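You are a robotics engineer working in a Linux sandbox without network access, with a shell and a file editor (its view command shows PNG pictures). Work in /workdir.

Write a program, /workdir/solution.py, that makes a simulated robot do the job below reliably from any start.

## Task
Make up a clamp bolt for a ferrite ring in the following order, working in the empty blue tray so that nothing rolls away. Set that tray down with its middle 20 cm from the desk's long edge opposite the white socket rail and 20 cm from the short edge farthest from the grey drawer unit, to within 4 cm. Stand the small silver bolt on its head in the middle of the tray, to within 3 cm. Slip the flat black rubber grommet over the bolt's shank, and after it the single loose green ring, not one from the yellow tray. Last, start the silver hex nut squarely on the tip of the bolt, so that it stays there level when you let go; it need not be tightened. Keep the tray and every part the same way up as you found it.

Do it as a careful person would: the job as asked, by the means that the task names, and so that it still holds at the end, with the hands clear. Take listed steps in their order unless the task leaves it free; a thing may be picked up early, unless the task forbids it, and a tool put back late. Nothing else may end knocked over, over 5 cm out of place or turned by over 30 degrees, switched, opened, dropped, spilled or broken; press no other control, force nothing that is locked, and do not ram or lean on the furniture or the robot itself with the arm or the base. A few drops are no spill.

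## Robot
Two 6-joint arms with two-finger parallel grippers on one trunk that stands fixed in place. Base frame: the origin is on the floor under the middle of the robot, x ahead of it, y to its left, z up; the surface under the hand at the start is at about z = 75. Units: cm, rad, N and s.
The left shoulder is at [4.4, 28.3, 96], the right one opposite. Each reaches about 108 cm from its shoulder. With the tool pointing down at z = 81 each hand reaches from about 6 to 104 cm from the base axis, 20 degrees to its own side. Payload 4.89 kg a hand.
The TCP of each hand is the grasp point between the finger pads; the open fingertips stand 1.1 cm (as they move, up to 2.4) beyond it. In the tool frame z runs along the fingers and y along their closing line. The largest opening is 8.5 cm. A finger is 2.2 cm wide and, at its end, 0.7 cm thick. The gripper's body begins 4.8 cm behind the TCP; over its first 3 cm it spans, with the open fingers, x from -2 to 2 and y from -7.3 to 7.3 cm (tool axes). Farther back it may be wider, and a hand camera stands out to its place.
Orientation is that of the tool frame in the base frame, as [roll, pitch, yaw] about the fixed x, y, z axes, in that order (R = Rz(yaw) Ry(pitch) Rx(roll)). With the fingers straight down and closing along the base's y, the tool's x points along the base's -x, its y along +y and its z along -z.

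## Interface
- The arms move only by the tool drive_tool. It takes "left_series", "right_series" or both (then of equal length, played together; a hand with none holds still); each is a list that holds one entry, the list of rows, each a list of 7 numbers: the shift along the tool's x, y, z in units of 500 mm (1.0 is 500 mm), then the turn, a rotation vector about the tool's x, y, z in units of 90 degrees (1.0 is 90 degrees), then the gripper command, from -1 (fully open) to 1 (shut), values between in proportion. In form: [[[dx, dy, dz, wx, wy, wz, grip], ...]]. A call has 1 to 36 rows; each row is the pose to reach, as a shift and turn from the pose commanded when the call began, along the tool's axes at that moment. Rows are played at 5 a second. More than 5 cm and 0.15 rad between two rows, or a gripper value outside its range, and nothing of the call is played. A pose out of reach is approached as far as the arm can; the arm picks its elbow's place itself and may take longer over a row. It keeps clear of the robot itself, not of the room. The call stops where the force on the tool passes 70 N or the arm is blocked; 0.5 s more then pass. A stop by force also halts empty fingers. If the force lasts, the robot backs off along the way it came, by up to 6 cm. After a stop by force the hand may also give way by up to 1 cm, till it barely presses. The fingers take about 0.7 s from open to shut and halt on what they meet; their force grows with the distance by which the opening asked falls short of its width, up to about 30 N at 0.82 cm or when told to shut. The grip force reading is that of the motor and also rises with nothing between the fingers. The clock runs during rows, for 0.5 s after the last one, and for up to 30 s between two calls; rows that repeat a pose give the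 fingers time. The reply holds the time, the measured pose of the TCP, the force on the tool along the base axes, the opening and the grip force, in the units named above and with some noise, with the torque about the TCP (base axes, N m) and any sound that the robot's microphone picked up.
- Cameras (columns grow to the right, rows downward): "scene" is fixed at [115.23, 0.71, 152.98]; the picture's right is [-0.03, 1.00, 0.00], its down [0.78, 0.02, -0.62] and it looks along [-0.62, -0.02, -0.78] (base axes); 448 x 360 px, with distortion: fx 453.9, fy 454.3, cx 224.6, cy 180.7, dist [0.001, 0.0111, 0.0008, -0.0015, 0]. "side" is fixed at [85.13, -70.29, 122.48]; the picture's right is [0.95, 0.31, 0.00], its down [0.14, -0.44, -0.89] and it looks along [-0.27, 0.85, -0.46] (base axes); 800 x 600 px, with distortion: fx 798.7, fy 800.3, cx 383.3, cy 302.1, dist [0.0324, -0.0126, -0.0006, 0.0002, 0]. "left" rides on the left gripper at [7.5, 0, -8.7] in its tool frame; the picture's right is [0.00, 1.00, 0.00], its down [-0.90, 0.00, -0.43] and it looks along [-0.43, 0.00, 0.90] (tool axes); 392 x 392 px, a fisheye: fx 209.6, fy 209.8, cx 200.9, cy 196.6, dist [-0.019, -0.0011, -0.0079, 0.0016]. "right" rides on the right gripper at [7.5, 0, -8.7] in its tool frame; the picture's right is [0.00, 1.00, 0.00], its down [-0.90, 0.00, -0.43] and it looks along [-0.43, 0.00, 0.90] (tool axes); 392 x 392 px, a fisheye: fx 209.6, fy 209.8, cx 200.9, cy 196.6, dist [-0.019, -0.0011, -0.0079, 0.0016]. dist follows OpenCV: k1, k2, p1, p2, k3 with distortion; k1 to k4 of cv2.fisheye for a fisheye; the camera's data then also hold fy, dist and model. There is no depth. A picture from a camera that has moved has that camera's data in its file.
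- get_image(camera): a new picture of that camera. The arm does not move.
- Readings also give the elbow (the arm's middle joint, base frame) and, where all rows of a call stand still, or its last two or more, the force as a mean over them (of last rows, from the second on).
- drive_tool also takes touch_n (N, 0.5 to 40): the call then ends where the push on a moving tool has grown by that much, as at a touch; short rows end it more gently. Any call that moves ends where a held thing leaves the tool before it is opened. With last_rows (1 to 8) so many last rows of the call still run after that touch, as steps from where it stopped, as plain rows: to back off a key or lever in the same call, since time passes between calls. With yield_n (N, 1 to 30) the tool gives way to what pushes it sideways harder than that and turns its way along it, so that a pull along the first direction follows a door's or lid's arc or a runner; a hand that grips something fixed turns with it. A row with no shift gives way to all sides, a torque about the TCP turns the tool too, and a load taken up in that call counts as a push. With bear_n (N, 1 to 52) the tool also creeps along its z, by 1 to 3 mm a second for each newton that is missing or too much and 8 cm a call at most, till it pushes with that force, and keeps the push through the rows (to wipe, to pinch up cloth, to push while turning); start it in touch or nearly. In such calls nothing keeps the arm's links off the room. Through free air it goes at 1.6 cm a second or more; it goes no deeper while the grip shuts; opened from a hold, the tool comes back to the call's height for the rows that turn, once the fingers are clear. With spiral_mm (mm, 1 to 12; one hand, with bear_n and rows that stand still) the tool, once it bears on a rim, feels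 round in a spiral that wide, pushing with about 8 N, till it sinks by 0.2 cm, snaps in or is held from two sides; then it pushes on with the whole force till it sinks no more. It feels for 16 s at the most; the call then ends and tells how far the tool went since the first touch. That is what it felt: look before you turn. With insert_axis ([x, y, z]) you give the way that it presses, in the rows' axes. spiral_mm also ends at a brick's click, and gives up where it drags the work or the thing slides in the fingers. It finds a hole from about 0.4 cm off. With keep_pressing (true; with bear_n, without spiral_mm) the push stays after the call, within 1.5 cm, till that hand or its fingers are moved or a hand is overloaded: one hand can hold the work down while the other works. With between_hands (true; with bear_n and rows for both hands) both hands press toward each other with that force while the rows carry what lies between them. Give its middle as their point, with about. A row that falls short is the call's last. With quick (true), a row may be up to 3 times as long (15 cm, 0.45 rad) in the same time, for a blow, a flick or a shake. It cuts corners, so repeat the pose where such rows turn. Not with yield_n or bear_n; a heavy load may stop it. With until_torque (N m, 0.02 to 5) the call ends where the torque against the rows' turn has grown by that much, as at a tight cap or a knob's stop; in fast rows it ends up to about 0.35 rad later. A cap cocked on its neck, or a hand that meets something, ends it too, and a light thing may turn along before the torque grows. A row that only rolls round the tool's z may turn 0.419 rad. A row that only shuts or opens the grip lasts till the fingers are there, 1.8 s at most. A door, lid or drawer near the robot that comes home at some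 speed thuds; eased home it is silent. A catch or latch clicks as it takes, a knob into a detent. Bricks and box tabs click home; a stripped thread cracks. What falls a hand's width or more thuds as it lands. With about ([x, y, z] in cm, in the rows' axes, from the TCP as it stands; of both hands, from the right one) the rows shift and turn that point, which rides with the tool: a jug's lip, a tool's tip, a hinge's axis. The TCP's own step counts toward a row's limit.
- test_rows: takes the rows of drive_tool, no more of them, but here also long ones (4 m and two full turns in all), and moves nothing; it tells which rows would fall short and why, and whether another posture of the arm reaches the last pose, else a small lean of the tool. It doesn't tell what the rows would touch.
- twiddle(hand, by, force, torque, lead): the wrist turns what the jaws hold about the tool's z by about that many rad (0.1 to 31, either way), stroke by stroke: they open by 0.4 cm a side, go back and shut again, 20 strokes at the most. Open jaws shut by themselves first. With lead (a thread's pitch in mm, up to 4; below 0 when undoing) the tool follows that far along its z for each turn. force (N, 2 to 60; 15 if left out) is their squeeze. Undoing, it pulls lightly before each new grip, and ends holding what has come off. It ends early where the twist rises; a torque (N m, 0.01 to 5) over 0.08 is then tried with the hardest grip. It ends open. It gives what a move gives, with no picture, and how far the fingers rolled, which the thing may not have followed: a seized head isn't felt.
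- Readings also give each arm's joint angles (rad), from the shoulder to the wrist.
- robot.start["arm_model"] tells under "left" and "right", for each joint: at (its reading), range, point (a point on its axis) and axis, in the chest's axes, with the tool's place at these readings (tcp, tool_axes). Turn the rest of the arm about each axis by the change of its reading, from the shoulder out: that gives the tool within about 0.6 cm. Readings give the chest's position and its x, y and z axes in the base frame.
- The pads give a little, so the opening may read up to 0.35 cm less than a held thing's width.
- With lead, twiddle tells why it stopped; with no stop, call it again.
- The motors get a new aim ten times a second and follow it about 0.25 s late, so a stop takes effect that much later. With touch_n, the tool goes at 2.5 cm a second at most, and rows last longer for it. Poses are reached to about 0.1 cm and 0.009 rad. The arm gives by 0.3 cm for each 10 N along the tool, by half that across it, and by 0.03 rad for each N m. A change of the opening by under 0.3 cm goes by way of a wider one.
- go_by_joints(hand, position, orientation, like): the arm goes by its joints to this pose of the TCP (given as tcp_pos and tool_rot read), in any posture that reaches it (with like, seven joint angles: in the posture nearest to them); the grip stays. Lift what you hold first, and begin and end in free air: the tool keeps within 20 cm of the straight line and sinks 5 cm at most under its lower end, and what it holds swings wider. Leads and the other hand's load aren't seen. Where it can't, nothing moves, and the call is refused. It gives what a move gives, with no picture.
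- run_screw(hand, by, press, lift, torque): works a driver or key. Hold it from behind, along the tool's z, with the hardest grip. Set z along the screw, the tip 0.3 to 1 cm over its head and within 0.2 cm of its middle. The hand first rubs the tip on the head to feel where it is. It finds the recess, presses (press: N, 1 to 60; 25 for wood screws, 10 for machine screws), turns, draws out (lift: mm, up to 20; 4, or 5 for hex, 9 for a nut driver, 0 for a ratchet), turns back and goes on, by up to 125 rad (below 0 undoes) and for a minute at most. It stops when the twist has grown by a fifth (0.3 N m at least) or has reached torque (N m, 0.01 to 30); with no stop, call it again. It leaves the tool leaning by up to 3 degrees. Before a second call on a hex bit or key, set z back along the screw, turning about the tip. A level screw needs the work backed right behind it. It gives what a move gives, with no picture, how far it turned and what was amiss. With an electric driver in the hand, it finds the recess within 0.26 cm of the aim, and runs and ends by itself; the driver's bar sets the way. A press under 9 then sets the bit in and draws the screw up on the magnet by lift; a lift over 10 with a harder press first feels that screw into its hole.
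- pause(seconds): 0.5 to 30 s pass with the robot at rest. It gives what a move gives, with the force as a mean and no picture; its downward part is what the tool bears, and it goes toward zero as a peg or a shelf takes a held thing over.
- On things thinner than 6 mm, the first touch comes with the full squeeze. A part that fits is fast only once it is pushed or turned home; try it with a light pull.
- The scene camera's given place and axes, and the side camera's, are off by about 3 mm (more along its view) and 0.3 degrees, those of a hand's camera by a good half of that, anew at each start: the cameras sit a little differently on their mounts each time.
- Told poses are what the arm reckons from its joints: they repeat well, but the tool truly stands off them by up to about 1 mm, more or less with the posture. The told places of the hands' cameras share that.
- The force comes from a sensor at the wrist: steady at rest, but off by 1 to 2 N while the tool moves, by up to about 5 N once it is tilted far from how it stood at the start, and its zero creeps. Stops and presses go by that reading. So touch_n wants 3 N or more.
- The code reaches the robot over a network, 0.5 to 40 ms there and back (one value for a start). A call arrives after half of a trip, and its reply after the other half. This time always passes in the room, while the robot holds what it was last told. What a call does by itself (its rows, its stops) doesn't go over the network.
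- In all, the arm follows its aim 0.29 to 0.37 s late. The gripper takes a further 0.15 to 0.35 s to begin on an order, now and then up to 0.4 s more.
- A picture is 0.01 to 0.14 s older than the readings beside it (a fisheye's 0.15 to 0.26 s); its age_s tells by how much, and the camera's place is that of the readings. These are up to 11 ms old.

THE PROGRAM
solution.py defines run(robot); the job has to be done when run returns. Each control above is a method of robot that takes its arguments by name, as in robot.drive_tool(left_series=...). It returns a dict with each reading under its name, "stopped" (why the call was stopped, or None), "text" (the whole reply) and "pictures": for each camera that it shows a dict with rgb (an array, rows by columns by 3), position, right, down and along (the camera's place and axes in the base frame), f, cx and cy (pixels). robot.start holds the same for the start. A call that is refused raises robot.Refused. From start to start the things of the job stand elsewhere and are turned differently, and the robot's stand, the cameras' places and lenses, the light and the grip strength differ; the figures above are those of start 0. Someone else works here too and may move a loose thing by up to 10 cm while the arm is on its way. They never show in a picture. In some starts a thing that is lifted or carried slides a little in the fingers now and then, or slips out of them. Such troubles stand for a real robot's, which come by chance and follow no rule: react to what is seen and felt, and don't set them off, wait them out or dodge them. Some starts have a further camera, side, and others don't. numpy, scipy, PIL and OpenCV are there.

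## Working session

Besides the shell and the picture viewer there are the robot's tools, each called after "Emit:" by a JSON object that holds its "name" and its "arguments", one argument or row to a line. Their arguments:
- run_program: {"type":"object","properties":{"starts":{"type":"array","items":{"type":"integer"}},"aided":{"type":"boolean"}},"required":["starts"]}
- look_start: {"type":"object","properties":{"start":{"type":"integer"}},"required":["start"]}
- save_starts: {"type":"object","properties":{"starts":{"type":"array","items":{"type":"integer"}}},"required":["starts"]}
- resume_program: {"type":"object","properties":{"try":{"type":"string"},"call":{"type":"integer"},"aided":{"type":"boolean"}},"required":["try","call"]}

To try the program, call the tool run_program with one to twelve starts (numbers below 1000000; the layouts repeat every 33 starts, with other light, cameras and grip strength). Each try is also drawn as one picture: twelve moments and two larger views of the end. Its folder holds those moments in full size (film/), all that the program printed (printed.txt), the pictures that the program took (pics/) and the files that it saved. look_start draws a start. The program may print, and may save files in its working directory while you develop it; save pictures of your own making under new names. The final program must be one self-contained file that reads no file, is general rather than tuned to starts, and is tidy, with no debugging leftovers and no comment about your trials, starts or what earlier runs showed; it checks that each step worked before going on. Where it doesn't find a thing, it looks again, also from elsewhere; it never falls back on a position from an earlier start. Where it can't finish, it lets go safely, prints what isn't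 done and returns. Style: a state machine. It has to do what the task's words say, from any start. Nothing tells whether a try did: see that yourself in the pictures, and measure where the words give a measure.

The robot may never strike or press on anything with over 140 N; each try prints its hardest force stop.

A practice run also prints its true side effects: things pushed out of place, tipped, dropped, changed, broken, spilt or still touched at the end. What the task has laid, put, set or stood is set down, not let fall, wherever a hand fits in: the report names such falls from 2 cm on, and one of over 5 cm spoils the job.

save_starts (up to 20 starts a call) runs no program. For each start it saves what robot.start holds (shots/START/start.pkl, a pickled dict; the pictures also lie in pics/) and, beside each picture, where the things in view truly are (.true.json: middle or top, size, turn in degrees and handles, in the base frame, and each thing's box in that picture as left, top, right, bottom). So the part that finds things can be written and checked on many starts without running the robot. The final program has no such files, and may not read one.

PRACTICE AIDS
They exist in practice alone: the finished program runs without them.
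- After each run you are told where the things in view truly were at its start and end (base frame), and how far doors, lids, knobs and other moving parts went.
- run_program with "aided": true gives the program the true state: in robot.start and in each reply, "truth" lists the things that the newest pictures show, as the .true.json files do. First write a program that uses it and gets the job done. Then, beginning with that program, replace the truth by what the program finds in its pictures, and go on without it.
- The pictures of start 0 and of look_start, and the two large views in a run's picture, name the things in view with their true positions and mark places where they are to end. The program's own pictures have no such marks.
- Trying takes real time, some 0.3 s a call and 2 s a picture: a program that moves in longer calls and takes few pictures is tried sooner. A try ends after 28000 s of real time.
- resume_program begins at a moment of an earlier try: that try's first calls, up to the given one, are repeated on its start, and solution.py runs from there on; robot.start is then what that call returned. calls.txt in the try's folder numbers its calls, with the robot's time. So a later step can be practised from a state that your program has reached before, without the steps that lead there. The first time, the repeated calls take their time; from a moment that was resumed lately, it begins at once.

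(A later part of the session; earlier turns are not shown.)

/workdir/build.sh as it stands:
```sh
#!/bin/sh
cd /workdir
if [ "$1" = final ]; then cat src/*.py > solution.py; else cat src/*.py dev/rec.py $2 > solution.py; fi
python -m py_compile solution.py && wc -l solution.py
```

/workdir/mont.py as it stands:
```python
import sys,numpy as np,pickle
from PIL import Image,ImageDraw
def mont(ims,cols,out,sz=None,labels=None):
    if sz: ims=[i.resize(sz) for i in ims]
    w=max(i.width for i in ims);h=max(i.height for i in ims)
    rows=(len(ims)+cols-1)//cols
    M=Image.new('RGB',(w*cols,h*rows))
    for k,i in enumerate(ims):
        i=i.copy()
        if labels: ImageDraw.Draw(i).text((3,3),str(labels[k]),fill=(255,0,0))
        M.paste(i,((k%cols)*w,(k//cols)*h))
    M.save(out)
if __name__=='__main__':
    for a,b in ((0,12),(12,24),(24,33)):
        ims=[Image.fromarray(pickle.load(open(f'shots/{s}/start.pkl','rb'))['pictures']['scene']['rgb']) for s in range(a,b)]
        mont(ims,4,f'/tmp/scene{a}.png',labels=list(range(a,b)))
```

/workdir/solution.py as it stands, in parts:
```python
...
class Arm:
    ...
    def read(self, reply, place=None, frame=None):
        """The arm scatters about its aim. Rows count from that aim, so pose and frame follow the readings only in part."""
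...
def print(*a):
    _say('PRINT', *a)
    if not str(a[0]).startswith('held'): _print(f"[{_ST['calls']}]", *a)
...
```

```bash
cd /workdir; cp -r src /tmp/src_033; cat dev/ends.py; python dev/ends.py 033
```

```text
import sys,glob,json; sys.path.insert(0,'/workdir')
import numpy as np
from PIL import Image
from mont import mont
ims=[];lab=[]
for d in sorted(sum((glob.glob(f'runs/{a}*') for a in sys.argv[1:]),[])):
    fs=sorted(glob.glob(d+'/pics/*.png'),key=lambda f:int(f.split('/')[-1].split('_')[0]))[-2:]
    for f in fs:
        im=Image.open(f).convert('RGB'); a=np.float32(im)
        g=(a[...,1]>1.25*a[...,0])&(a[...,1]>1.15*a[...,2])&(a[...,1]>50); g[:150]=0; g[290:]=0; g[:,:140]=0; g[:,260:]=0
        y,x=np.nonzero(g); c=(int(np.median(x)),int(np.median(y))) if len(x) else (200,215)
        ims.append(im.crop((c[0]-30,c[1]-30,c[0]+30,c[1]+30)).resize((200,200),Image.BICUBIC)); lab.append(d[5:])
mont(ims,min(8,len(ims)),'/tmp/v.png',labels=lab)
```

View /tmp/v.png

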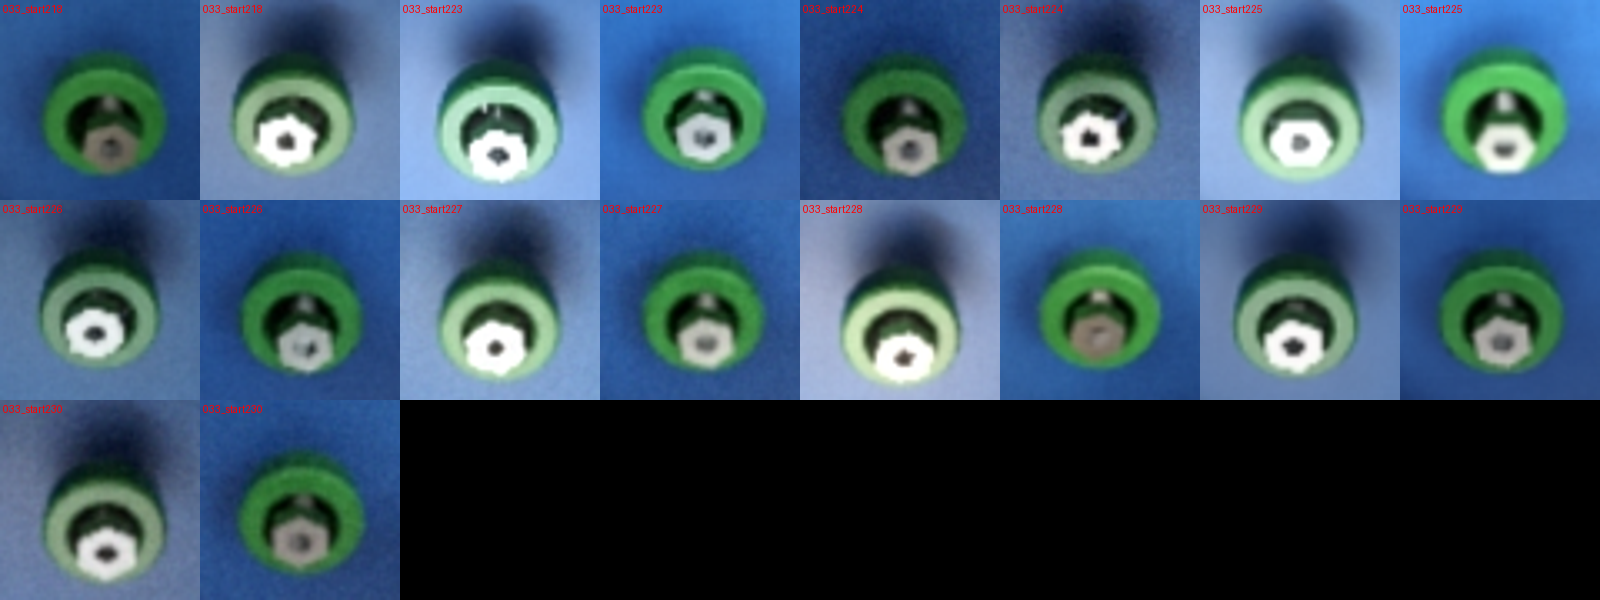

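```bash
cd /workdir && ./build.sh final && awk 'length>120{print FILENAME": "FNR": "length}' src/*.py; python -m pyflakes solution.py 2>&1 | head; python - <<'E'
import re,ast
t=open('solution.py').read()
tree=ast.parse(t)
names=set()
for n in ast.walk(tree):
    if isinstance(n,(ast.FunctionDef,ast.ClassDef)): names.add(n.name)
    if isinstance(n,ast.Assign):
        for x in n.targets:
            for y in ast.walk(x):
                if isinstance(y,ast.Name): names.add(y.id)
                if isinstance(y,ast.Attribute): names.add(y.attr)
print([n for n in names if len(re.findall(r'\b'+n+r'\b',t))<2])
E
./build.sh dev
```

```text
1374 solution.py
src/b_view.py: 20: 121
src/c_spots.py: 35: 123
src/d_match.py: 76: 123
src/f_arm.py: 53: 123
src/f_arm.py: 119: 125
src/g_job.py: 176: 122
src/g_job.py: 525: 123
python3.13: No module named pyflakes
[]
1461 solution.py
```

Emit:
{"name": "run_program", "arguments": {
  "starts": [301,309,314,322,335,340,351,357,366,372,383,390],
  "aided": true
}}

```text
start 301: the program ran to its end; ended at 781 s after 294 calls; force stops 0; side effects: none; picture: runs/034_start301/film.png
truly, at the start (base frame, cm): blue board tray middle [109.4, 24.3, 76.1], turned -54.0 degrees; M6 bolt middle [94.6, -9.9, 76.0], turned -153.0 degrees; blue board tray top [109.4, 24.3, 75.2], turned -54.0 degrees; rubber grommet middle [98.8, 12.0, 75.2], turned -61.0 degrees; green ferrite ring middle [85.3, 6.5, 75.5], turned -19.0 degrees; M6 nut middle [85.3, -35.9, 75.2], turned 15.0 degrees; green plug middle [90.6, -35.4, 75.3], turned -98.0 degrees; transformer wire middle [92.7, -39.5, 75.3]; transformer wire middle [93.0, -39.4, 75.3]; gate transformer board middle [90.9, -44.4, 76.4], turned 40.0 degrees; driver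 board middle [97.9, -35.0, 76.0], turned 47.0 degrees; blue plug middle [90.3, -48.8, 76.0], turned -131.0 degrees; yellow plug middle [90.4, -48.9, 75.3], turned 48.0 degrees; pulse rate knob middle [93.5, -49.9, 76.2], turned to 0.0 degrees (shut 0.0, open 270.0); 4A gate lead plug middle [102.2, -31.7, 75.3], turned -155.0 degrees; power bridge board middle [102.5, -40.5, 77.8], turned 45.0 degrees
truly, at the end (base frame, cm): blue board tray middle [70.9, -7.7, 76.1], turned -64.0 degrees; desk top top [127.3, 21.2, 75.0], turned -135.0 degrees; M6 bolt middle [70.9, -7.3, 76.2], turned -152.0 degrees; blue board tray top [70.9, -7.7, 75.2], turned -64.0 degrees; rubber grommet middle [70.9, -7.3, 75.9], turned 143.0 degrees; green ferrite ring middle [70.9, -7.4, 76.6], turned 8.0 degrees; M6 nut middle [70.9, -7.3, 77.5], turned -40.0 degrees
truly, parts that move: pulse rate knob turns from 0 (shut) to 270 (open) degrees: 0 at the start, 0 to 0 on the way, 0 at the end; bench supply voltage knob turns from 0 (shut) to 270 (open) degrees: 0 at the start, 0 to 0 on the way, 0 at the end; bench supply current limit knob turns from 0 (shut) to 270 (open) degrees: 135 at the start, 135 to 135 on the way, 135 at the end; bench supply power button slides from 0 (shut) to 2 (open) mm: -0 at the start, -0 to -0 on the way, -0 at the end; kit tester function knob turns from 0 (shut) to 270 (open) degrees: 0 at the start, 0 to 0 on the way, 0 at the end; pulse width knob turns from 0 (shut) to 270 (open) degrees: 0 at the start, 0 to 0 on the way, 0 at the end; pulse box power button slides from 0 (shut) to 2 (open) mm: -0 at the start, -0 to -0 on the way, -0 at the end
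[154] ADD_RING: the ring is no longer where it was
b(70.9,-7.3,76.2) g(70.9,-7.3,75.9) n(70.9,-7.3,77.5) r(70.9,-7.4,76.6) t(70.9,-7.7,76.1) calls 294 pics 61 cpu 48

start 309: the program ran to its end; ended at 674 s after 263 calls; force stops 0; side effects: none; picture: runs/034_start309/film.png
truly, at the start (base frame, cm): blue board tray middle [70.9, 21.4, 76.1], turned 161.0 degrees; M6 bolt middle [81.0, 9.1, 76.0], turned -59.0 degrees; blue board tray top [70.9, 21.4, 75.2], turned 161.0 degrees; rubber grommet middle [89.7, -11.5, 75.2], turned -88.0 degrees; green ferrite ring middle [75.3, 8.1, 75.5], turned 139.0 degrees; M6 nut middle [75.6, -20.4, 75.2], turned 137.0 degrees; green plug middle [76.5, -35.4, 75.3], turned -98.0 degrees; brass spacer middle [81.3, -4.9, 75.5], turned -135.0 degrees; transformer wire middle [78.5, -39.5, 75.3]; transformer wire middle [78.8, -39.5, 75.3]; driver dust cap middle [81.2, -37.3, 75.8], turned -43.0 degrees; driver board middle [83.8, -35.0, 76.0], turned 47.0 degrees; gate transformer board middle [76.8, -44.4, 76.4], turned 40.0 degrees; supply lead plug middle [90.9, 3.1, 75.3], turned -135.0 degrees; 4A gate lead plug middle [88.0, -31.8, 75.3], turned -155.0 degrees; blue plug middle [76.2, -48.8, 76.0], turned -131.0 degrees
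truly, at the end (base frame, cm): blue board tray middle [56.1, -7.1, 76.1], turned 141.0 degrees; desk top top [113.1, 21.2, 75.0], turned -135.0 degrees; M6 bolt middle [55.8, -7.1, 76.2], turned -85.0 degrees; blue board tray top [56.1, -7.1, 75.2], turned 141.0 degrees; rubber grommet middle [55.9, -7.1, 75.9], turned -38.0 degrees; green ferrite ring middle [56.0, -7.0, 76.6], turned 139.0 degrees; M6 nut middle [55.9, -7.1, 77.5], turned -149.0 degrees; blue plug middle [76.2, -48.8, 76.0], turned -131.0 degrees; gate transformer board middle [76.8, -44.4, 76.4], turned 40.0 degrees; pulse rate knob middle [79.4, -49.9, 76.2], turned to 0.0 degrees (shut 0.0, open 270.0); pulse width knob middle [80.5, -51.0, 76.2], turned to 0.0 degrees (shut 0.0, open 270.0); green plug middle [76.5, -35.4, 75.3], turned -98.0 degrees; transformer wire middle [78.5, -39.5, 75.3]; transformer wire middle [78.8, -39.5, 75.3]; red pulse box middle [82.5, -49.2, 76.1], turned 45.0 degrees; feedback sense lead middle [82.7, -53.0, 75.5]
truly, parts that move: pulse rate knob turns from 0 (shut) to 270 (open) degrees: 0 at the start, 0 to 0 on the way, 0 at the end; pulse width knob turns from 0 (shut) to 270 (open) degrees: 0 at the start, 0 to 0 on the way, 0 at the end; bench supply voltage knob turns from 0 (shut) to 270 (open) degrees: 0 at the start, 0 to 0 on the way, 0 at the end; bench supply current limit knob turns from 0 (shut) to 270 (open) degrees: 135 at the start, 135 to 135 on the way, 135 at the end; bench supply power button slides from 0 (shut) to 2 (open) mm: -0 at the start, -0 to -0 on the way, -0 at the end; kit tester function knob turns from 0 (shut) to 270 (open) degrees: 0 at the start, 0 to 0 on the way, 0 at the end; yellow-ringed fibre plug's bayonet sleeve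 turns from 90 (shut) to 0 (open) degrees: 0 at the start, 0 to 0 on the way, 0 at the end
b(55.8,-7.1,76.2) g(55.9,-7.1,75.9) n(55.9,-7.1,77.5) r(56.0,-7.0,76.6) t(56.1,-7.1,76.1) calls 263 pics 59 cpu 46

start 314: the program ran to its end; ended at 2039 s after 768 calls; force stops 0; side effects: green plug was pushed out of place; gate board was pushed out of place; primary a was pushed out of place; primary b was pushed out of place; picture: runs/034_start314/film.png
truly, at the start (base frame, cm): blue board tray middle [105.8, 30.4, 76.1], turned 41.0 degrees; desk top top [127.3, 21.2, 75.0], turned -135.0 degrees; M6 bolt middle [105.6, -9.3, 76.0], turned -50.0 degrees; blue board tray top [105.8, 30.4, 75.2], turned 41.0 degrees; rubber grommet middle [84.3, 14.9, 75.2], turned -16.0 degrees; green ferrite ring middle [89.6, 1.2, 75.5], turned -73.0 degrees; M6 nut middle [75.4, -35.1, 75.2], turned -16.0 degrees; green plug middle [90.6, -35.4, 75.3], turned -98.0 degrees
truly, at the end (base frame, cm): blue board tray middle [69.2, -6.7, 76.6], turned -129.0 degrees; desk top top [127.3, 21.2, 75.0], turned -135.0 degrees; M6 bolt middle [105.6, -9.3, 76.0], turned -50.0 degrees; blue board tray top [69.2, -6.7, 75.7], turned -129.0 degrees; rubber grommet middle [84.3, 14.9, 75.2], turned -16.0 degrees; green ferrite ring middle [89.6, 1.2, 75.5], turned -73.0 degrees; M6 nut middle [75.4, -35.1, 75.2], turned -16.0 degrees
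truly, parts that move: bench supply voltage knob turns from 0 (shut) to 270 (open) degrees: 0 at the start, 0 to 0 on the way, 0 at the end; bench supply current limit knob turns from 0 (shut) to 270 (open) degrees: 135 at the start, 135 to 135 on the way, 135 at the end; bench supply power button slides from 0 (shut) to 2 (open) mm: -0 at the start, -0 to -0 on the way, -0 at the end; pulse rate knob turns from 0 (shut) to 270 (open) degrees: 0 at the start, 0 to 0 on the way, 0 at the end; pulse width knob turns from 0 (shut) to 270 (open) degrees: 0 at the start, 0 to 0 on the way, 0 at the end; kit tester function knob turns from 0 (shut) to 270 (open) degrees: 0 at the start, 0 to 0 on the way, 0 at the end; pulse box power button slides from 0 (shut) to 2 (open) mm: -0 at the start, -0 to -0 on the way, -0 at the end
[114] STAND_BOLT: the bolt is nowhere to be seen
[337] STAND_BOLT: the bolt is nowhere to be seen
[414] STAND_BOLT: the bolt is nowhere to be seen
[485] STAND_BOLT: the bolt is nowhere to be seen
[551] STAND_BOLT: the bolt is nowhere to be seen
[622] STAND_BOLT: the bolt is nowhere to be seen
[689] STAND_BOLT: the bolt is nowhere to be seen
[762] STAND_BOLT: the fingers did not get down beside the fallen bolt
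[767] Giving up at STAND_BOLT.
[768] Not done: bolt, grommet, ring, nut
b(105.6,-9.3,76.0) g(84.3,14.9,75.2) n(75.4,-35.1,75.2) r(89.6,1.2,75.5) t(69.2,-6.7,76.6,T3) calls 768 pics 310 cpu 298

start 322: the program ran to its end; ended at 623 s after 229 calls; force stops 0; side effects: none; picture: runs/034_start322/film.png
truly, at the start (base frame, cm): blue board tray middle [101.8, 37.5, 76.1], turned 1.0 degrees; desk top top [120.2, 21.2, 75.0], turned -135.0 degrees; M6 bolt middle [67.2, 6.1, 76.0], turned 172.0 degrees; blue board tray top [101.8, 37.5, 75.2], turned 1.0 degrees; rubber grommet middle [71.8, 5.9, 75.2], turned 73.0 degrees; green ferrite ring middle [92.8, -14.4, 75.5], turned 117.0 degrees; M6 nut middle [55.9, -18.1, 75.2], turned -60.0 degrees; green plug middle [83.6, -35.4, 75.3], turned -98.0 degrees; transformer wire middle [85.6, -39.5, 75.3]; transformer wire middle [85.9, -39.5, 75.3]; gate transformer board middle [83.8, -44.4, 76.4], turned 40.0 degrees; driver board middle [90.8, -35.0, 76.0], turned 47.0 degrees; blue plug middle [83.3, -48.8, 76.0], turned -131.0 degrees; brass spacer middle [93.4, -5.7, 75.5], turned -135.0 degrees; 4A gate lead plug middle [95.1, -31.8, 75.3], turned -155.0 degrees
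truly, at the end (base frame, cm): blue board tray middle [63.3, -6.8, 76.1], turned -19.0 degrees; desk top top [120.2, 21.2, 75.0], turned -135.0 degrees; M6 bolt middle [63.5, -6.8, 76.2], turned 172.0 degrees; blue board tray top [63.3, -6.8, 75.2], turned -19.0 degrees; rubber grommet middle [63.5, -6.7, 75.9], turned 35.0 degrees; green ferrite ring middle [63.5, -6.8, 76.6], turned 108.0 degrees; M6 nut middle [63.5, -6.8, 77.5], turned 20.0 degrees; blue plug middle [83.3, -48.8, 76.0], turned -131.0 degrees
truly, parts that move: bench supply voltage knob turns from 0 (shut) to 270 (open) degrees: 0 at the start, 0 to 0 on the way, 0 at the end; bench supply current limit knob turns from 0 (shut) to 270 (open) degrees: 135 at the start, 135 to 135 on the way, 135 at the end; bench supply power button slides from 0 (shut) to 2 (open) mm: -0 at the start, -0 to -0 on the way, -0 at the end; yellow-ringed fibre plug's bayonet sleeve turns from 90 (shut) to 0 (open) degrees: 0 at the start, 0 to 0 on the way, 0 at the end; kit tester function knob turns from 0 (shut) to 270 (open) degrees: 0 at the start, 0 to 0 on the way, 0 at the end; kit tester power button slides from 0 (shut) to 2 (open) mm: -0 at the start, -0 to -0 on the way, -0 at the end
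b(63.5,-6.8,76.2) g(63.5,-6.7,75.9) n(63.5,-6.8,77.5) r(63.5,-6.8,76.6) t(63.3,-6.8,76.1) calls 229 pics 44 cpu 35

start 335: the program ran to its end; ended at 763 s after 309 calls; force stops 0; side effects: none; picture: runs/034_start335/film.png
truly, at the start (base frame, cm): blue board tray middle [60.2, 8.6, 76.1], turned 125.0 degrees; desk top top [120.2, 21.2, 75.0], turned -135.0 degrees; M6 bolt middle [76.6, -20.8, 76.0], turned -93.0 degrees; blue board tray top [60.2, 8.6, 75.2], turned 125.0 degrees; rubber grommet middle [92.8, 24.9, 75.2], turned 77.0 degrees; green ferrite ring middle [89.0, -0.9, 75.5], turned 125.0 degrees; M6 nut middle [69.7, -33.4, 75.2], turned -73.0 degrees; green plug middle [83.6, -35.4, 75.3], turned -98.0 degrees; transformer wire middle [85.6, -39.5, 75.3]; transformer wire middle [85.9, -39.4, 75.3]; gate transformer board middle [83.8, -44.4, 76.4], turned 40.0 degrees; driver board middle [90.9, -35.0, 76.0], turned 47.0 degrees; brass spacer middle [87.0, -6.3, 75.5], turned -135.0 degrees; power bridge board middle [95.4, -40.5, 77.8], turned 45.0 degrees; red pulse box middle [89.5, -49.1, 76.1], turned 45.0 degrees; audio jack plug middle [100.0, -32.2, 76.0], turned 40.0 degrees
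truly, at the end (base frame, cm): blue board tray middle [63.6, -7.2, 76.1], turned 146.0 degrees; desk top top [120.2, 21.2, 75.0], turned -135.0 degrees; M6 bolt middle [63.4, -7.4, 76.2], turned -74.0 degrees; blue board tray top [63.6, -7.2, 75.2], turned 146.0 degrees; rubber grommet middle [63.4, -7.4, 75.9], turned 56.0 degrees; green ferrite ring middle [63.5, -7.4, 76.6], turned -131.0 degrees; M6 nut middle [63.4, -7.4, 77.5], turned -90.0 degrees
truly, parts that move: bench supply voltage knob turns from 0 (shut) to 270 (open) degrees: 0 at the start, 0 to 0 on the way, 0 at the end; bench supply current limit knob turns from 0 (shut) to 270 (open) degrees: 135 at the start, 135 to 135 on the way, 135 at the end; bench supply power button slides from 0 (shut) to 2 (open) mm: -0 at the start, -0 to -0 on the way, -0 at the end; pulse rate knob turns from 0 (shut) to 270 (open) degrees: 0 at the start, 0 to 0 on the way, 0 at the end; yellow-ringed fibre plug's bayonet sleeve turns from 90 (shut) to 0 (open) degrees: 0 at the start, 0 to 0 on the way, 0 at the end; pulse width knob turns from 0 (shut) to 270 (open) degrees: 0 at the start, 0 to 0 on the way, 0 at the end
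[34] SET_TRAY: the tray is no longer where it was
b(63.4,-7.4,76.2) g(63.4,-7.4,75.9) n(63.4,-7.4,77.5) r(63.5,-7.4,76.6) t(63.6,-7.2,76.1) calls 309 pics 70 cpu 52

start 340: the program ran to its end; ended at 645 s after 236 calls; force stops 0; side effects: none; picture: runs/034_start340/film.png
truly, at the start (base frame, cm): blue board tray middle [84.3, 20.8, 76.1], turned 86.0 degrees; desk top top [120.2, 21.2, 75.0], turned -135.0 degrees; M6 bolt middle [94.7, 3.0, 76.0], turned -45.0 degrees; blue board tray top [84.3, 20.8, 75.2], turned 86.0 degrees; rubber grommet middle [94.9, -10.2, 75.2], turned 180.0 degrees; green ferrite ring middle [73.7, 8.6, 75.5], turned -11.0 degrees; M6 nut middle [58.8, -27.5, 75.2], turned -37.0 degrees; green plug middle [83.6, -35.4, 75.3], turned -98.0 degrees; transformer wire middle [85.6, -39.5, 75.3]; transformer wire middle [85.9, -39.5, 75.3]; gate transformer board middle [83.8, -44.4, 76.4], turned 40.0 degrees; driver dust cap middle [88.3, -37.3, 75.8], turned -43.0 degrees; blue plug middle [83.3, -48.8, 76.0], turned -131.0 degrees; driver board middle [90.8, -35.0, 76.0], turned 47.0 degrees; brass spacer middle [86.1, -7.3, 75.5], turned -135.0 degrees; 4A gate lead plug middle [95.1, -31.8, 75.3], turned -155.0 degrees
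truly, at the end (base frame, cm): blue board tray middle [63.6, -6.6, 76.1], turned -4.0 degrees; desk top top [120.2, 21.2, 75.0], turned -135.0 degrees; M6 bolt middle [63.5, -6.7, 76.2], turned -75.0 degrees; blue board tray top [63.6, -6.6, 75.2], turned -4.0 degrees; rubber grommet middle [63.5, -6.6, 75.9], turned -85.0 degrees; green ferrite ring middle [63.5, -6.7, 76.6], turned -51.0 degrees; M6 nut middle [63.5, -6.6, 77.5], turned 20.0 degrees; blue plug middle [83.3, -48.8, 76.0], turned -131.0 degrees
truly, parts that move: bench supply voltage knob turns from 0 (shut) to 270 (open) degrees: 0 at the start, 0 to 0 on the way, 0 at the end; bench supply current limit knob turns from 0 (shut) to 270 (open) degrees: 135 at the start, 135 to 135 on the way, 135 at the end; bench supply power button slides from 0 (shut) to 2 (open) mm: -0 at the start, -0 to -0 on the way, -0 at the end; yellow-ringed fibre plug's bayonet sleeve turns from 90 (shut) to 0 (open) degrees: 0 at the start, 0 to 0 on the way, 0 at the end; pulse rate knob turns from 0 (shut) to 270 (open) degrees: 0 at the start, 0 to 0 on the way, 0 at the end
b(63.5,-6.7,76.2) g(63.5,-6.6,75.9) n(63.5,-6.6,77.5) r(63.5,-6.7,76.6) t(63.6,-6.6,76.1) calls 236 pics 47 cpu 37

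start 351: the program ran to its end; ended at 808 s after 302 calls; force stops 0; side effects: none; picture: runs/034_start351/film.png
truly, at the start (base frame, cm): blue board tray middle [102.4, 32.5, 76.1], turned 8.0 degrees; desk top top [127.3, 21.2, 75.0], turned -135.0 degrees; M6 bolt middle [91.1, 21.8, 76.0], turned 119.0 degrees; blue board tray top [102.4, 32.5, 75.2], turned 8.0 degrees; rubber grommet middle [95.7, -4.2, 75.2], turned -172.0 degrees; green ferrite ring middle [88.2, -13.0, 75.5], turned 22.0 degrees; M6 nut middle [78.3, -28.8, 75.2], turned 145.0 degrees
truly, at the end (base frame, cm): blue board tray middle [70.8, -7.4, 76.1], turned -22.0 degrees; desk top top [127.3, 21.2, 75.0], turned -135.0 degrees; M6 bolt middle [70.4, -7.3, 76.2], turned 107.0 degrees; blue board tray top [70.8, -7.4, 75.2], turned -22.0 degrees; rubber grommet middle [70.4, -7.3, 75.9], turned 130.0 degrees; green ferrite ring middle [70.6, -7.4, 76.6], turned -8.0 degrees; M6 nut middle [70.5, -7.3, 77.5], turned 120.0 degrees
truly, parts that move: bench supply voltage knob turns from 0 (shut) to 270 (open) degrees: 0 at the start, 0 to 0 on the way, 0 at the end; bench supply current limit knob turns from 0 (shut) to 270 (open) degrees: 135 at the start, 135 to 135 on the way, 135 at the end; bench supply power button slides from 0 (shut) to 2 (open) mm: -0 at the start, -0 to -0 on the way, -0 at the end; kit tester function knob turns from 0 (shut) to 270 (open) degrees: 0 at the start, 0 to 0 on the way, 0 at the end; pulse rate knob turns from 0 (shut) to 270 (open) degrees: 0 at the start, 0 to 0 on the way, 0 at the end; pulse width knob turns from 0 (shut) to 270 (open) degrees: 0 at the start, 0 to 0 on the way, 0 at the end
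[75] ADD_GROMMET: the grommet is no longer where it was
[149] ADD_GROMMET: the grommet did not come down onto its seat
b(70.4,-7.3,76.2) g(70.4,-7.3,75.9) n(70.5,-7.3,77.5) r(70.6,-7.4,76.6) t(70.8,-7.4,76.1) calls 302 pics 53 cpu 41

start 357: the program ran to its end; ended at 830 s after 319 calls; force stops 0; side effects: none; picture: runs/034_start357/film.png
truly, at the start (base frame, cm): blue board tray middle [70.8, -0.3, 76.1], turned -42.0 degrees; M6 bolt middle [86.4, -16.4, 76.0], turned -128.0 degrees; blue board tray top [70.8, -0.3, 75.2], turned -42.0 degrees; rubber grommet middle [75.3, 28.7, 75.2], turned 52.0 degrees; green ferrite ring middle [84.9, -9.8, 75.5], turned -12.0 degrees; M6 nut middle [58.6, -19.9, 75.2], turned -74.0 degrees; green plug middle [83.6, -35.4, 75.3], turned -98.0 degrees; gate transformer board middle [83.8, -44.4, 76.4], turned 40.0 degrees; transformer wire middle [85.6, -39.5, 75.3]; transformer wire middle [85.9, -39.4, 75.3]; driver board middle [90.9, -35.0, 76.0], turned 47.0 degrees; red pulse box middle [89.5, -49.1, 76.1], turned 45.0 degrees; power bridge board middle [95.4, -40.5, 77.8], turned 45.0 degrees; 4A gate lead plug middle [95.1, -31.7, 75.3], turned -155.0 degrees; overcurrent sense lead middle [89.9, -52.6, 75.5]; feedback sense lead middle [89.8, -53.0, 75.5]
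truly, at the end (base frame, cm): blue board tray middle [63.8, -6.9, 76.1], turned -152.0 degrees; M6 bolt middle [63.9, -6.9, 76.2], turned -118.0 degrees; blue board tray top [63.8, -6.9, 75.2], turned -152.0 degrees; rubber grommet middle [63.9, -6.9, 75.9], turned 29.0 degrees; green ferrite ring middle [63.9, -6.8, 76.6], turned 38.0 degrees; M6 nut middle [63.9, -6.9, 77.5], turned -80.0 degrees; blue plug middle [83.3, -48.8, 76.0], turned -131.0 degrees
truly, parts that move: bench supply voltage knob turns from 0 (shut) to 270 (open) degrees: 0 at the start, 0 to 0 on the way, 0 at the end; bench supply current limit knob turns from 0 (shut) to 270 (open) degrees: 135 at the start, 135 to 135 on the way, 135 at the end; bench supply power button slides from 0 (shut) to 2 (open) mm: -0 at the start, -0 to -0 on the way, -0 at the end; pulse rate knob turns from 0 (shut) to 270 (open) degrees: 0 at the start, 0 to 0 on the way, 0 at the end; yellow-ringed fibre plug's bayonet sleeve turns from 90 (shut) to 0 (open) degrees: 0 at the start, 0 to 0 on the way, 0 at the end
[37] SET_TRAY: the load slipped out of the fingers
[48] SET_TRAY: the tray is no longer where it was
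[62] SET_TRAY: the load slipped out of the fingers
[174] ADD_GROMMET: the grommet did not come down onto its seat
b(63.9,-6.9,76.2) g(63.9,-6.9,75.9) n(63.9,-6.9,77.5) r(63.9,-6.8,76.6) t(63.8,-6.9,76.1) calls 319 pics 62 cpu 46

start 366: the program ran to its end; ended at 535 s after 201 calls; force stops 0; side effects: none; picture: runs/034_start366/film.png
truly, at the start (base frame, cm): blue board tray middle [73.8, 25.6, 76.1], turned -147.0 degrees; desk top top [113.1, 21.2, 75.0], turned -135.0 degrees; M6 bolt middle [80.5, 17.8, 76.0], turned 76.0 degrees; blue board tray top [73.8, 25.6, 75.2], turned -147.0 degrees; rubber grommet middle [76.7, -6.4, 75.2], turned 35.0 degrees; green ferrite ring middle [83.0, -26.7, 75.5], turned 134.0 degrees; M6 nut middle [72.4, -5.6, 75.2], turned 28.0 degrees; green plug middle [76.5, -35.4, 75.3], turned -98.0 degrees; driver dust cap middle [81.2, -37.3, 75.8], turned -43.0 degrees; transformer wire middle [78.5, -39.5, 75.3]; transformer wire middle [78.8, -39.4, 75.3]; driver board middle [83.8, -35.0, 76.0], turned 47.0 degrees; gate transformer board middle [76.8, -44.4, 76.4], turned 40.0 degrees; power bridge board middle [88.3, -40.5, 77.8], turned 45.0 degrees; blue plug middle [76.2, -48.8, 76.0], turned -131.0 degrees; pulse rate knob middle [79.4, -49.9, 76.2], turned to 0.0 degrees (shut 0.0, open 270.0)
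truly, at the end (base frame, cm): blue board tray middle [57.1, -7.4, 76.1], turned -177.0 degrees; desk top top [113.1, 21.2, 75.0], turned -135.0 degrees; M6 bolt middle [57.1, -7.5, 76.2], turned 57.0 degrees; blue board tray top [57.1, -7.4, 75.2], turned -177.0 degrees; rubber grommet middle [57.1, -7.5, 75.9], turned 30.0 degrees; green ferrite ring middle [57.1, -7.5, 76.6], turned 155.0 degrees; M6 nut middle [57.1, -7.5, 77.5], turned 140.0 degrees; blue plug middle [76.2, -48.8, 76.0], turned -131.0 degrees; gate transformer board middle [76.8, -44.4, 76.4], turned 40.0 degrees; pulse rate knob middle [79.4, -49.9, 76.2], turned to 0.0 degrees (shut 0.0, open 270.0); green plug middle [76.5, -35.4, 75.3], turned -98.0 degrees; transformer wire middle [78.5, -39.5, 75.3]; transformer wire middle [78.8, -39.4, 75.3]; red pulse box middle [82.5, -49.2, 76.1], turned 45.0 degrees; feedback sense lead middle [82.7, -53.0, 75.5]; overcurrent sense lead middle [82.8, -52.6, 75.5]
truly, parts that move: pulse rate knob turns from 0 (shut) to 270 (open) degrees: 0 at the start, 0 to 0 on the way, 0 at the end; bench supply voltage knob turns from 0 (shut) to 270 (open) degrees: 0 at the start, 0 to 0 on the way, 0 at the end; bench supply current limit knob turns from 0 (shut) to 270 (open) degrees: 135 at the start, 135 to 135 on the way, 135 at the end; kit tester function knob turns from 0 (shut) to 270 (open) degrees: 0 at the start, 0 to 0 on the way, 0 at the end; bench supply power button slides from 0 (shut) to 2 (open) mm: -0 at the start, -0 to -0 on the way, -0 at the end; yellow-ringed fibre plug's bayonet sleeve turns from 90 (shut) to 0 (open) degrees: 0 at the start, 0 to 0 on the way, 0 at the end
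b(57.1,-7.5,76.2) g(57.1,-7.5,75.9) n(57.1,-7.5,77.5) r(57.1,-7.5,76.6) t(57.1,-7.4,76.1) calls 201 pics 42 cpu 33

start 372: the program ran to its end; ended at 656 s after 249 calls; force stops 0; side effects: none; picture: runs/034_start372/film.png
truly, at the start (base frame, cm): blue board tray middle [65.1, 2.9, 76.1], turned -176.0 degrees; M6 bolt middle [72.9, -17.2, 76.0], turned -139.0 degrees; blue board tray top [65.1, 2.9, 75.2], turned -176.0 degrees; rubber grommet middle [92.8, -12.1, 75.2], turned -36.0 degrees; green ferrite ring middle [92.2, -18.1, 75.5], turned -119.0 degrees; M6 nut middle [61.5, -24.0, 75.2], turned 86.0 degrees; green plug middle [76.5, -35.4, 75.3], turned -98.0 degrees; gate transformer board middle [76.8, -44.4, 76.4], turned 40.0 degrees; blue plug middle [76.2, -48.8, 76.0], turned -131.0 degrees; transformer wire middle [78.5, -39.5, 75.3]; transformer wire middle [78.8, -39.4, 75.3]; brass spacer middle [78.3, -8.0, 75.5], turned -135.0 degrees; driver board middle [83.8, -35.0, 76.0], turned 47.0 degrees; red pulse box middle [82.5, -49.2, 76.1], turned 45.0 degrees; overcurrent sense lead middle [82.8, -52.6, 75.5]; supply lead plug middle [90.9, 3.2, 75.3], turned -135.0 degrees
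truly, at the end (base frame, cm): blue board tray middle [57.4, -7.6, 76.1], turned 144.0 degrees; desk top top [113.1, 21.2, 75.0], turned -135.0 degrees; M6 bolt middle [57.3, -7.4, 76.2], turned -140.0 degrees; blue board tray top [57.4, -7.6, 75.2], turned 144.0 degrees; rubber grommet middle [57.4, -7.4, 75.9], turned -28.0 degrees; green ferrite ring middle [57.4, -7.4, 76.6], turned -70.0 degrees; M6 nut middle [57.3, -7.4, 77.5], turned 140.0 degrees; blue plug middle [76.2, -48.8, 76.0], turned -131.0 degrees; gate transformer board middle [76.8, -44.4, 76.4], turned 40.0 degrees; green plug middle [76.5, -35.4, 75.3], turned -98.0 degrees; transformer wire middle [78.5, -39.5, 75.3]; transformer wire middle [78.8, -39.4, 75.3]; red pulse box middle [82.5, -49.2, 76.1], turned 45.0 degrees; feedback sense lead middle [82.7, -53.0, 75.5]; overcurrent sense lead middle [82.8, -52.6, 75.5]
truly, parts that move: bench supply voltage knob turns from 0 (shut) to 270 (open) degrees: 0 at the start, 0 to 0 on the way, 0 at the end; bench supply current limit knob turns from 0 (shut) to 270 (open) degrees: 135 at the start, 135 to 135 on the way, 135 at the end; bench supply power button slides from 0 (shut) to 2 (open) mm: -0 at the start, -0 to -0 on the way, -0 at the end; kit tester function knob turns from 0 (shut) to 270 (open) degrees: 0 at the start, 0 to 0 on the way, 0 at the end; yellow-ringed fibre plug's bayonet sleeve turns from 90 (shut) to 0 (open) degrees: 0 at the start, 0 to 0 on the way, 0 at the end
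b(57.3,-7.4,76.2) g(57.4,-7.4,75.9) n(57.3,-7.4,77.5) r(57.4,-7.4,76.6) t(57.4,-7.6,76.1) calls 249 pics 52 cpu 41

start 383: the program ran to its end; ended at 2553 s after 992 calls; force stops 0; side effects: nut tipped; picture: runs/034_start383/film.png
truly, at the start (base frame, cm): blue board tray middle [86.6, 30.9, 76.1], turned 63.0 degrees; desk top top [120.2, 21.2, 75.0], turned -135.0 degrees; M6 bolt middle [63.3, 10.4, 76.0], turned 95.0 degrees; blue board tray top [86.6, 30.9, 75.2], turned 63.0 degrees; rubber grommet middle [96.0, 20.2, 75.2], turned 135.0 degrees; green ferrite ring middle [76.9, 5.7, 75.5], turned -100.0 degrees; M6 nut middle [88.9, -29.9, 75.2], turned -83.0 degrees; green plug middle [83.6, -35.4, 75.3], turned -98.0 degrees; brass spacer middle [83.8, -9.5, 75.5], turned -135.0 degrees
truly, at the end (base frame, cm): blue board tray middle [63.2, -6.5, 76.1], turned 3.0 degrees; M6 bolt middle [63.4, -6.6, 76.2], turned 81.0 degrees; blue board tray top [63.2, -6.5, 75.2], turned 3.0 degrees; rubber grommet middle [63.3, -6.6, 75.9], turned 163.0 degrees; green ferrite ring middle [63.4, -6.6, 76.6], turned -97.0 degrees; M6 nut middle [57.9, -11.4, 75.7], turned -130.0 degrees
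truly, parts that move: bench supply voltage knob turns from 0 (shut) to 270 (open) degrees: 0 at the start, 0 to 0 on the way, 0 at the end; bench supply current limit knob turns from 0 (shut) to 270 (open) degrees: 135 at the start, 135 to 135 on the way, 135 at the end; bench supply power button slides from 0 (shut) to 2 (open) mm: -0 at the start, -0 to -0 on the way, -0 at the end; kit tester function knob turns from 0 (shut) to 270 (open) degrees: 0 at the start, 0 to 0 on the way, 0 at the end; yellow-ringed fibre plug's bayonet sleeve turns from 90 (shut) to 0 (open) degrees: 0 at the start, 0 to 0 on the way, 0 at the end; pulse rate knob turns from 0 (shut) to 270 (open) degrees: 0 at the start, 0 to 0 on the way, 0 at the end; pulse width knob turns from 0 (shut) to 270 (open) degrees: 0 at the start, 0 to 0 on the way, 0 at the end; pulse box power button slides from 0 (shut) to 2 (open) mm: -0 at the start, -0 to -0 on the way, -0 at the end
SLIDE [176 498s] SLIDE ring [-0.02  0.05  0.37] tilt 0 w 2.4
SLIDE [214 595s] SLIDE nut [ 2.68 -4.26  2.42] tilt 90 w 0.33
[214] START_NUT: the load slipped out of the fingers
[309] START_NUT: the nut is nowhere to be seen
[402] START_NUT: the nut is nowhere to be seen
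[493] START_NUT: the nut is nowhere to be seen
[581] START_NUT: the nut is nowhere to be seen
[662] START_NUT: the nut is nowhere to be seen
[741] START_NUT: the nut is nowhere to be seen
[829] START_NUT: the nut is nowhere to be seen
[904] START_NUT: the nut is nowhere to be seen
[981] START_NUT: the nut is nowhere to be seen
[990] Giving up at START_NUT.
[992] Not done: nut
b(63.4,-6.6,76.2) g(63.3,-6.6,75.9) n(57.9,-11.4,75.7,T90) r(63.4,-6.6,76.6) t(63.2,-6.5,76.1) calls 992 pics 383 cpu 327

start 390: the program ran to its end; ended at 953 s after 403 calls; force stops 0; side effects: none; picture: runs/034_start390/film.png
truly, at the start (base frame, cm): blue board tray middle [70.8, -0.4, 76.1], turned -42.0 degrees; M6 bolt middle [86.4, -16.4, 76.0], turned -128.0 degrees; blue board tray top [70.8, -0.4, 75.2], turned -42.0 degrees; rubber grommet middle [75.3, 28.6, 75.2], turned 52.0 degrees; green ferrite ring middle [84.9, -9.8, 75.5], turned -12.0 degrees; M6 nut middle [58.5, -19.9, 75.2], turned -74.0 degrees; green plug middle [83.6, -35.4, 75.3], turned -98.0 degrees; transformer wire middle [85.6, -39.5, 75.3]; transformer wire middle [85.9, -39.5, 75.3]; driver dust cap middle [88.3, -37.3, 75.8], turned -43.0 degrees; driver board middle [90.8, -35.0, 76.0], turned 47.0 degrees; gate transformer board middle [83.8, -44.4, 76.4], turned 40.0 degrees; brass spacer middle [87.8, -5.6, 75.5], turned -135.0 degrees; 4A gate lead plug middle [95.1, -31.8, 75.3], turned -155.0 degrees; blue plug middle [83.3, -48.8, 76.0], turned -131.0 degrees; 3A gate lead plug middle [96.4, -32.3, 75.3], turned -178.0 degrees
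truly, at the end (base frame, cm): blue board tray middle [62.9, -6.3, 76.1], turned -82.0 degrees; desk top top [120.2, 21.2, 75.0], turned -135.0 degrees; M6 bolt middle [63.1, -6.5, 76.2], turned -117.0 degrees; blue board tray top [62.9, -6.3, 75.2], turned -82.0 degrees; rubber grommet middle [63.1, -6.5, 75.9], turned -44.0 degrees; green ferrite ring middle [63.1, -6.5, 76.6], turned -12.0 degrees; M6 nut middle [63.0, -6.6, 77.5], turned -160.0 degrees; blue plug middle [83.3, -48.8, 76.0], turned -131.0 degrees
truly, parts that move: bench supply voltage knob turns from 0 (shut) to 270 (open) degrees: 0 at the start, 0 to 0 on the way, 0 at the end; bench supply current limit knob turns from 0 (shut) to 270 (open) degrees: 135 at the start, 135 to 135 on the way, 135 at the end; bench supply power button slides from 0 (shut) to 2 (open) mm: -0 at the start, -0 to -0 on the way, -0 at the end; kit tester function knob turns from 0 (shut) to 270 (open) degrees: 0 at the start, 0 to 0 on the way, 0 at the end; kit tester power button slides from 0 (shut) to 2 (open) mm: -0 at the start, -0 to -0 on the way, -0 at the end
[73] SET_TRAY: the tray is nowhere to be seen
[314] START_NUT: the nut is no longer where it was
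b(63.1,-6.5,76.2) g(63.1,-6.5,75.9) n(63.0,-6.6,77.5) r(63.1,-6.5,76.6) t(62.9,-6.3,76.1) calls 403 pics 117 cpu 86
```

```bash
cd /workdir; grep -v "  #" runs/034_start314/trace.txt | cut -c1-250 | head -70; echo; grep "  #" runs/034_start314/trace.txt | grep "(10[4-7]\.[0-9]*,-[89]\.\|(10[4-7]\.[0-9]*,-10\." | cut -c1-150 | head -30
```

```text
[3 5s] find_desk () -> SURVEY b(105.6,-9.3,76.0) g(84.3,14.9,75.2) n(75.4,-35.1,75.2) r(89.6,1.2,75.5) t(105.8,30.4,76.1)
[25 51s] scan ()
[25 51s] survey () -> SET_TRAY b(105.6,-9.3,76.0) g(84.3,14.9,75.2) n(75.4,-35.1,75.2) r(89.6,1.2,75.5) t(105.8,30.4,76.1)
[34 82s] lower left None at [102.01  34.18  78.33] F[-0.6, -0.5, 0.3] h0.73 t0.50
[35 89s] close True w0.2 gf35.1
[39 110s] lower left 0.04 at [73.13 -2.77 78.32] F[-0.4, -0.2, 0.1] h-0.50 t0.50
[41 115s] set_tray () -> INSPECT b(105.6,-9.3,76.0) g(84.3,14.9,75.2) n(75.4,-35.1,75.2) r(89.6,1.2,75.5) t(70.7,-7.7,76.1)
[44 120s] inspect () -> STAND_BOLT b(105.6,-9.3,76.0) g(84.3,14.9,75.2) n(75.4,-35.1,75.2) r(89.6,1.2,75.5) t(70.7,-7.7,76.1)
[69 176s] scan (0.0,)
[99 258s] scan (9.0,)
[114 301s] PRINT STAND_BOLT: the bolt is nowhere to be seen
[116 306s] let_go () -> INSPECT b(105.6,-9.3,76.0) g(84.3,14.9,75.2) n(75.4,-35.1,75.2) r(89.6,1.2,75.5) t(70.7,-7.7,76.1)
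[118 309s] inspect () -> STAND_BOLT b(105.6,-9.3,76.0) g(84.3,14.9,75.2) n(75.4,-35.1,75.2) r(89.6,1.2,75.5) t(70.7,-7.7,76.1)
[140 357s] scan (0.0,)
[168 426s] scan (9.0,)
[184 480s] locate ('bolt', 'fallen bolt') fallen bolt [ 90.9  -34.83] m0.83
[189 495s] lower right 0.18 at [ 90.95 -34.8   77.6 ] F[0.8, -0.3, 1.0] h1.37 t-0.00
[192 509s] close True w1.12 gf21.3
[192 509s] pick fallen bolt right h1.36 t0.00 al0.0 turns1 -> [ 90.88 -34.83] b(105.6,-9.3,76.0) g(84.3,14.9,75.2) n(75.4,-35.1,75.2) r(89.6,1.2,75.5) t(70.7,-7.7,76.1)
[196 526s] lower right 0.23 at [70.69 -8.   77.95] F[0.8, -0.9, 1.3] h2.27 t-0.00
[198 530s] stand_bolt () -> INSPECT b(105.6,-9.3,76.0) g(84.3,14.9,75.2) n(75.4,-35.1,75.2) r(89.6,1.2,75.5) t(70.2,-7.2,76.1)
[201 533s] inspect () -> STAND_BOLT b(105.6,-9.3,76.0) g(84.3,14.9,75.2) n(75.4,-35.1,75.2) r(89.6,1.2,75.5) t(70.2,-7.2,76.1)
[225 588s] scan (0.0,)
[227 594s] locate ('bolt', 'fallen bolt') fallen bolt [71.35 -9.86] m0.88
[233 609s] lower right 0.23 at [71.11 -9.97 77.85] F[0.7, -0.4, 2.3] h-0.88 t-0.00
[236 618s] close True w1.12 gf40.7
[236 618s] pick fallen bolt right h5.40 t0.00 al0.0 turns1 -> [71.07 -9.94] b(105.6,-9.3,76.0) g(84.3,14.9,75.2) n(75.4,-35.1,75.2) r(89.6,1.2,75.5) t(70.2,-7.2,76.1)
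[239 629s] lower right 0.2 at [70.37 -7.17 77.92] F[1.2, -0.4, 1.3] h-0.88 t-0.00
[241 634s] stand_bolt () -> INSPECT b(105.6,-9.3,76.0) g(84.3,14.9,75.2) n(75.4,-35.1,75.2) r(89.6,1.2,75.5) t(68.7,-5.7,76.1)
[244 637s] inspect () -> SET_TRAY b(105.6,-9.3,76.0) g(84.3,14.9,75.2) n(75.4,-35.1,75.2) r(89.6,1.2,75.5) t(68.7,-5.7,76.1)
[252 659s] lower right None at [ 66.08 -10.61  78.22] F[1.2, -0.7, 0.6] h2.63 t-0.00
[253 665s] close True w0.2 gf34.7
[258 682s] lower right 0.22 at [65.02 -3.31 78.43] F[1.6, -0.4, 4.5] h0.88 t-0.01
[260 687s] set_tray () -> INSPECT b(105.6,-9.3,76.0) g(84.3,14.9,75.2) n(75.4,-35.1,75.2) r(89.6,1.2,75.5) t(69.2,-6.7,76.6,T3)
[263 690s] inspect () -> STAND_BOLT b(105.6,-9.3,76.0) g(84.3,14.9,75.2) n(75.4,-35.1,75.2) r(89.6,1.2,75.5) t(69.2,-6.7,76.6,T3)
[289 746s] scan (0.0,)
[319 820s] scan (9.0,)
[337 867s] PRINT STAND_BOLT: the bolt is nowhere to be seen
[339 872s] let_go () -> INSPECT b(105.6,-9.3,76.0) g(84.3,14.9,75.2) n(75.4,-35.1,75.2) r(89.6,1.2,75.5) t(69.2,-6.7,76.6,T3)
[341 874s] inspect () -> STAND_BOLT b(105.6,-9.3,76.0) g(84.3,14.9,75.2) n(75.4,-35.1,75.2) r(89.6,1.2,75.5) t(69.2,-6.7,76.6,T3)
[366 933s] scan (0.0,)
[397 1015s] scan (9.0,)
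[414 1057s] PRINT STAND_BOLT: the bolt is nowhere to be seen
[416 1062s] let_go () -> INSPECT b(105.6,-9.3,76.0) g(84.3,14.9,75.2) n(75.4,-35.1,75.2) r(89.6,1.2,75.5) t(69.2,-6.7,76.6,T3)
[418 1065s] inspect () -> STAND_BOLT b(105.6,-9.3,76.0) g(84.3,14.9,75.2) n(75.4,-35.1,75.2) r(89.6,1.2,75.5) t(69.2,-6.7,76.6,T3)
[444 1135s] scan (0.0,)
[466 1192s] scan (9.0,)
[485 1251s] PRINT STAND_BOLT: the bolt is nowhere to be seen
[487 1256s] let_go () -> INSPECT b(105.6,-9.3,76.0) g(84.3,14.9,75.2) n(75.4,-35.1,75.2) r(89.6,1.2,75.5) t(69.2,-6.7,76.6,T3)
[489 1259s] inspect () -> STAND_BOLT b(105.6,-9.3,76.0) g(84.3,14.9,75.2) n(75.4,-35.1,75.2) r(89.6,1.2,75.5) t(69.2,-6.7,76.6,T3)
[514 1327s] scan (0.0,)
[532 1376s] scan (9.0,)
[551 1437s] PRINT STAND_BOLT: the bolt is nowhere to be seen
[553 1442s] let_go () -> INSPECT b(105.6,-9.3,76.0) g(84.3,14.9,75.2) n(75.4,-35.1,75.2) r(89.6,1.2,75.5) t(69.2,-6.7,76.6,T3)
[555 1446s] inspect () -> STAND_BOLT b(105.6,-9.3,76.0) g(84.3,14.9,75.2) n(75.4,-35.1,75.2) r(89.6,1.2,75.5) t(69.2,-6.7,76.6,T3)
[580 1507s] scan (0.0,)
[604 1578s] scan (9.0,)
[622 1626s] PRINT STAND_BOLT: the bolt is nowhere to be seen
[624 1631s] let_go () -> INSPECT b(105.6,-9.3,76.0) g(84.3,14.9,75.2) n(75.4,-35.1,75.2) r(89.6,1.2,75.5) t(69.2,-6.7,76.6,T3)
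[626 1636s] inspect () -> STAND_BOLT b(105.6,-9.3,76.0) g(84.3,14.9,75.2) n(75.4,-35.1,75.2) r(89.6,1.2,75.5) t(69.2,-6.7,76.6,T3)
[651 1697s] scan (0.0,)
[672 1764s] scan (9.0,)
[689 1811s] PRINT STAND_BOLT: the bolt is nowhere to be seen
[691 1817s] let_go () -> INSPECT b(105.6,-9.3,76.0) g(84.3,14.9,75.2) n(75.4,-35.1,75.2) r(89.6,1.2,75.5) t(69.2,-6.7,76.6,T3)
[694 1827s] inspect () -> STAND_BOLT b(105.6,-9.3,76.0) g(84.3,14.9,75.2) n(75.4,-35.1,75.2) r(89.6,1.2,75.5) t(69.2,-6.7,76.6,T3)
[719 1889s] scan (0.0,)
[735 1934s] scan (9.0,)
[756 2009s] locate ('bolt', 'fallen bolt') fallen bolt [ 97.83 -47.32] m0.73
[762 2018s] lower right 3.49 at [ 98.01 -47.39  81.01] F[2.0, -0.1, 1.6] h2.44 t-0.20
[762 2018s] PRINT STAND_BOLT: the fingers did not get down beside the fallen bolt
```

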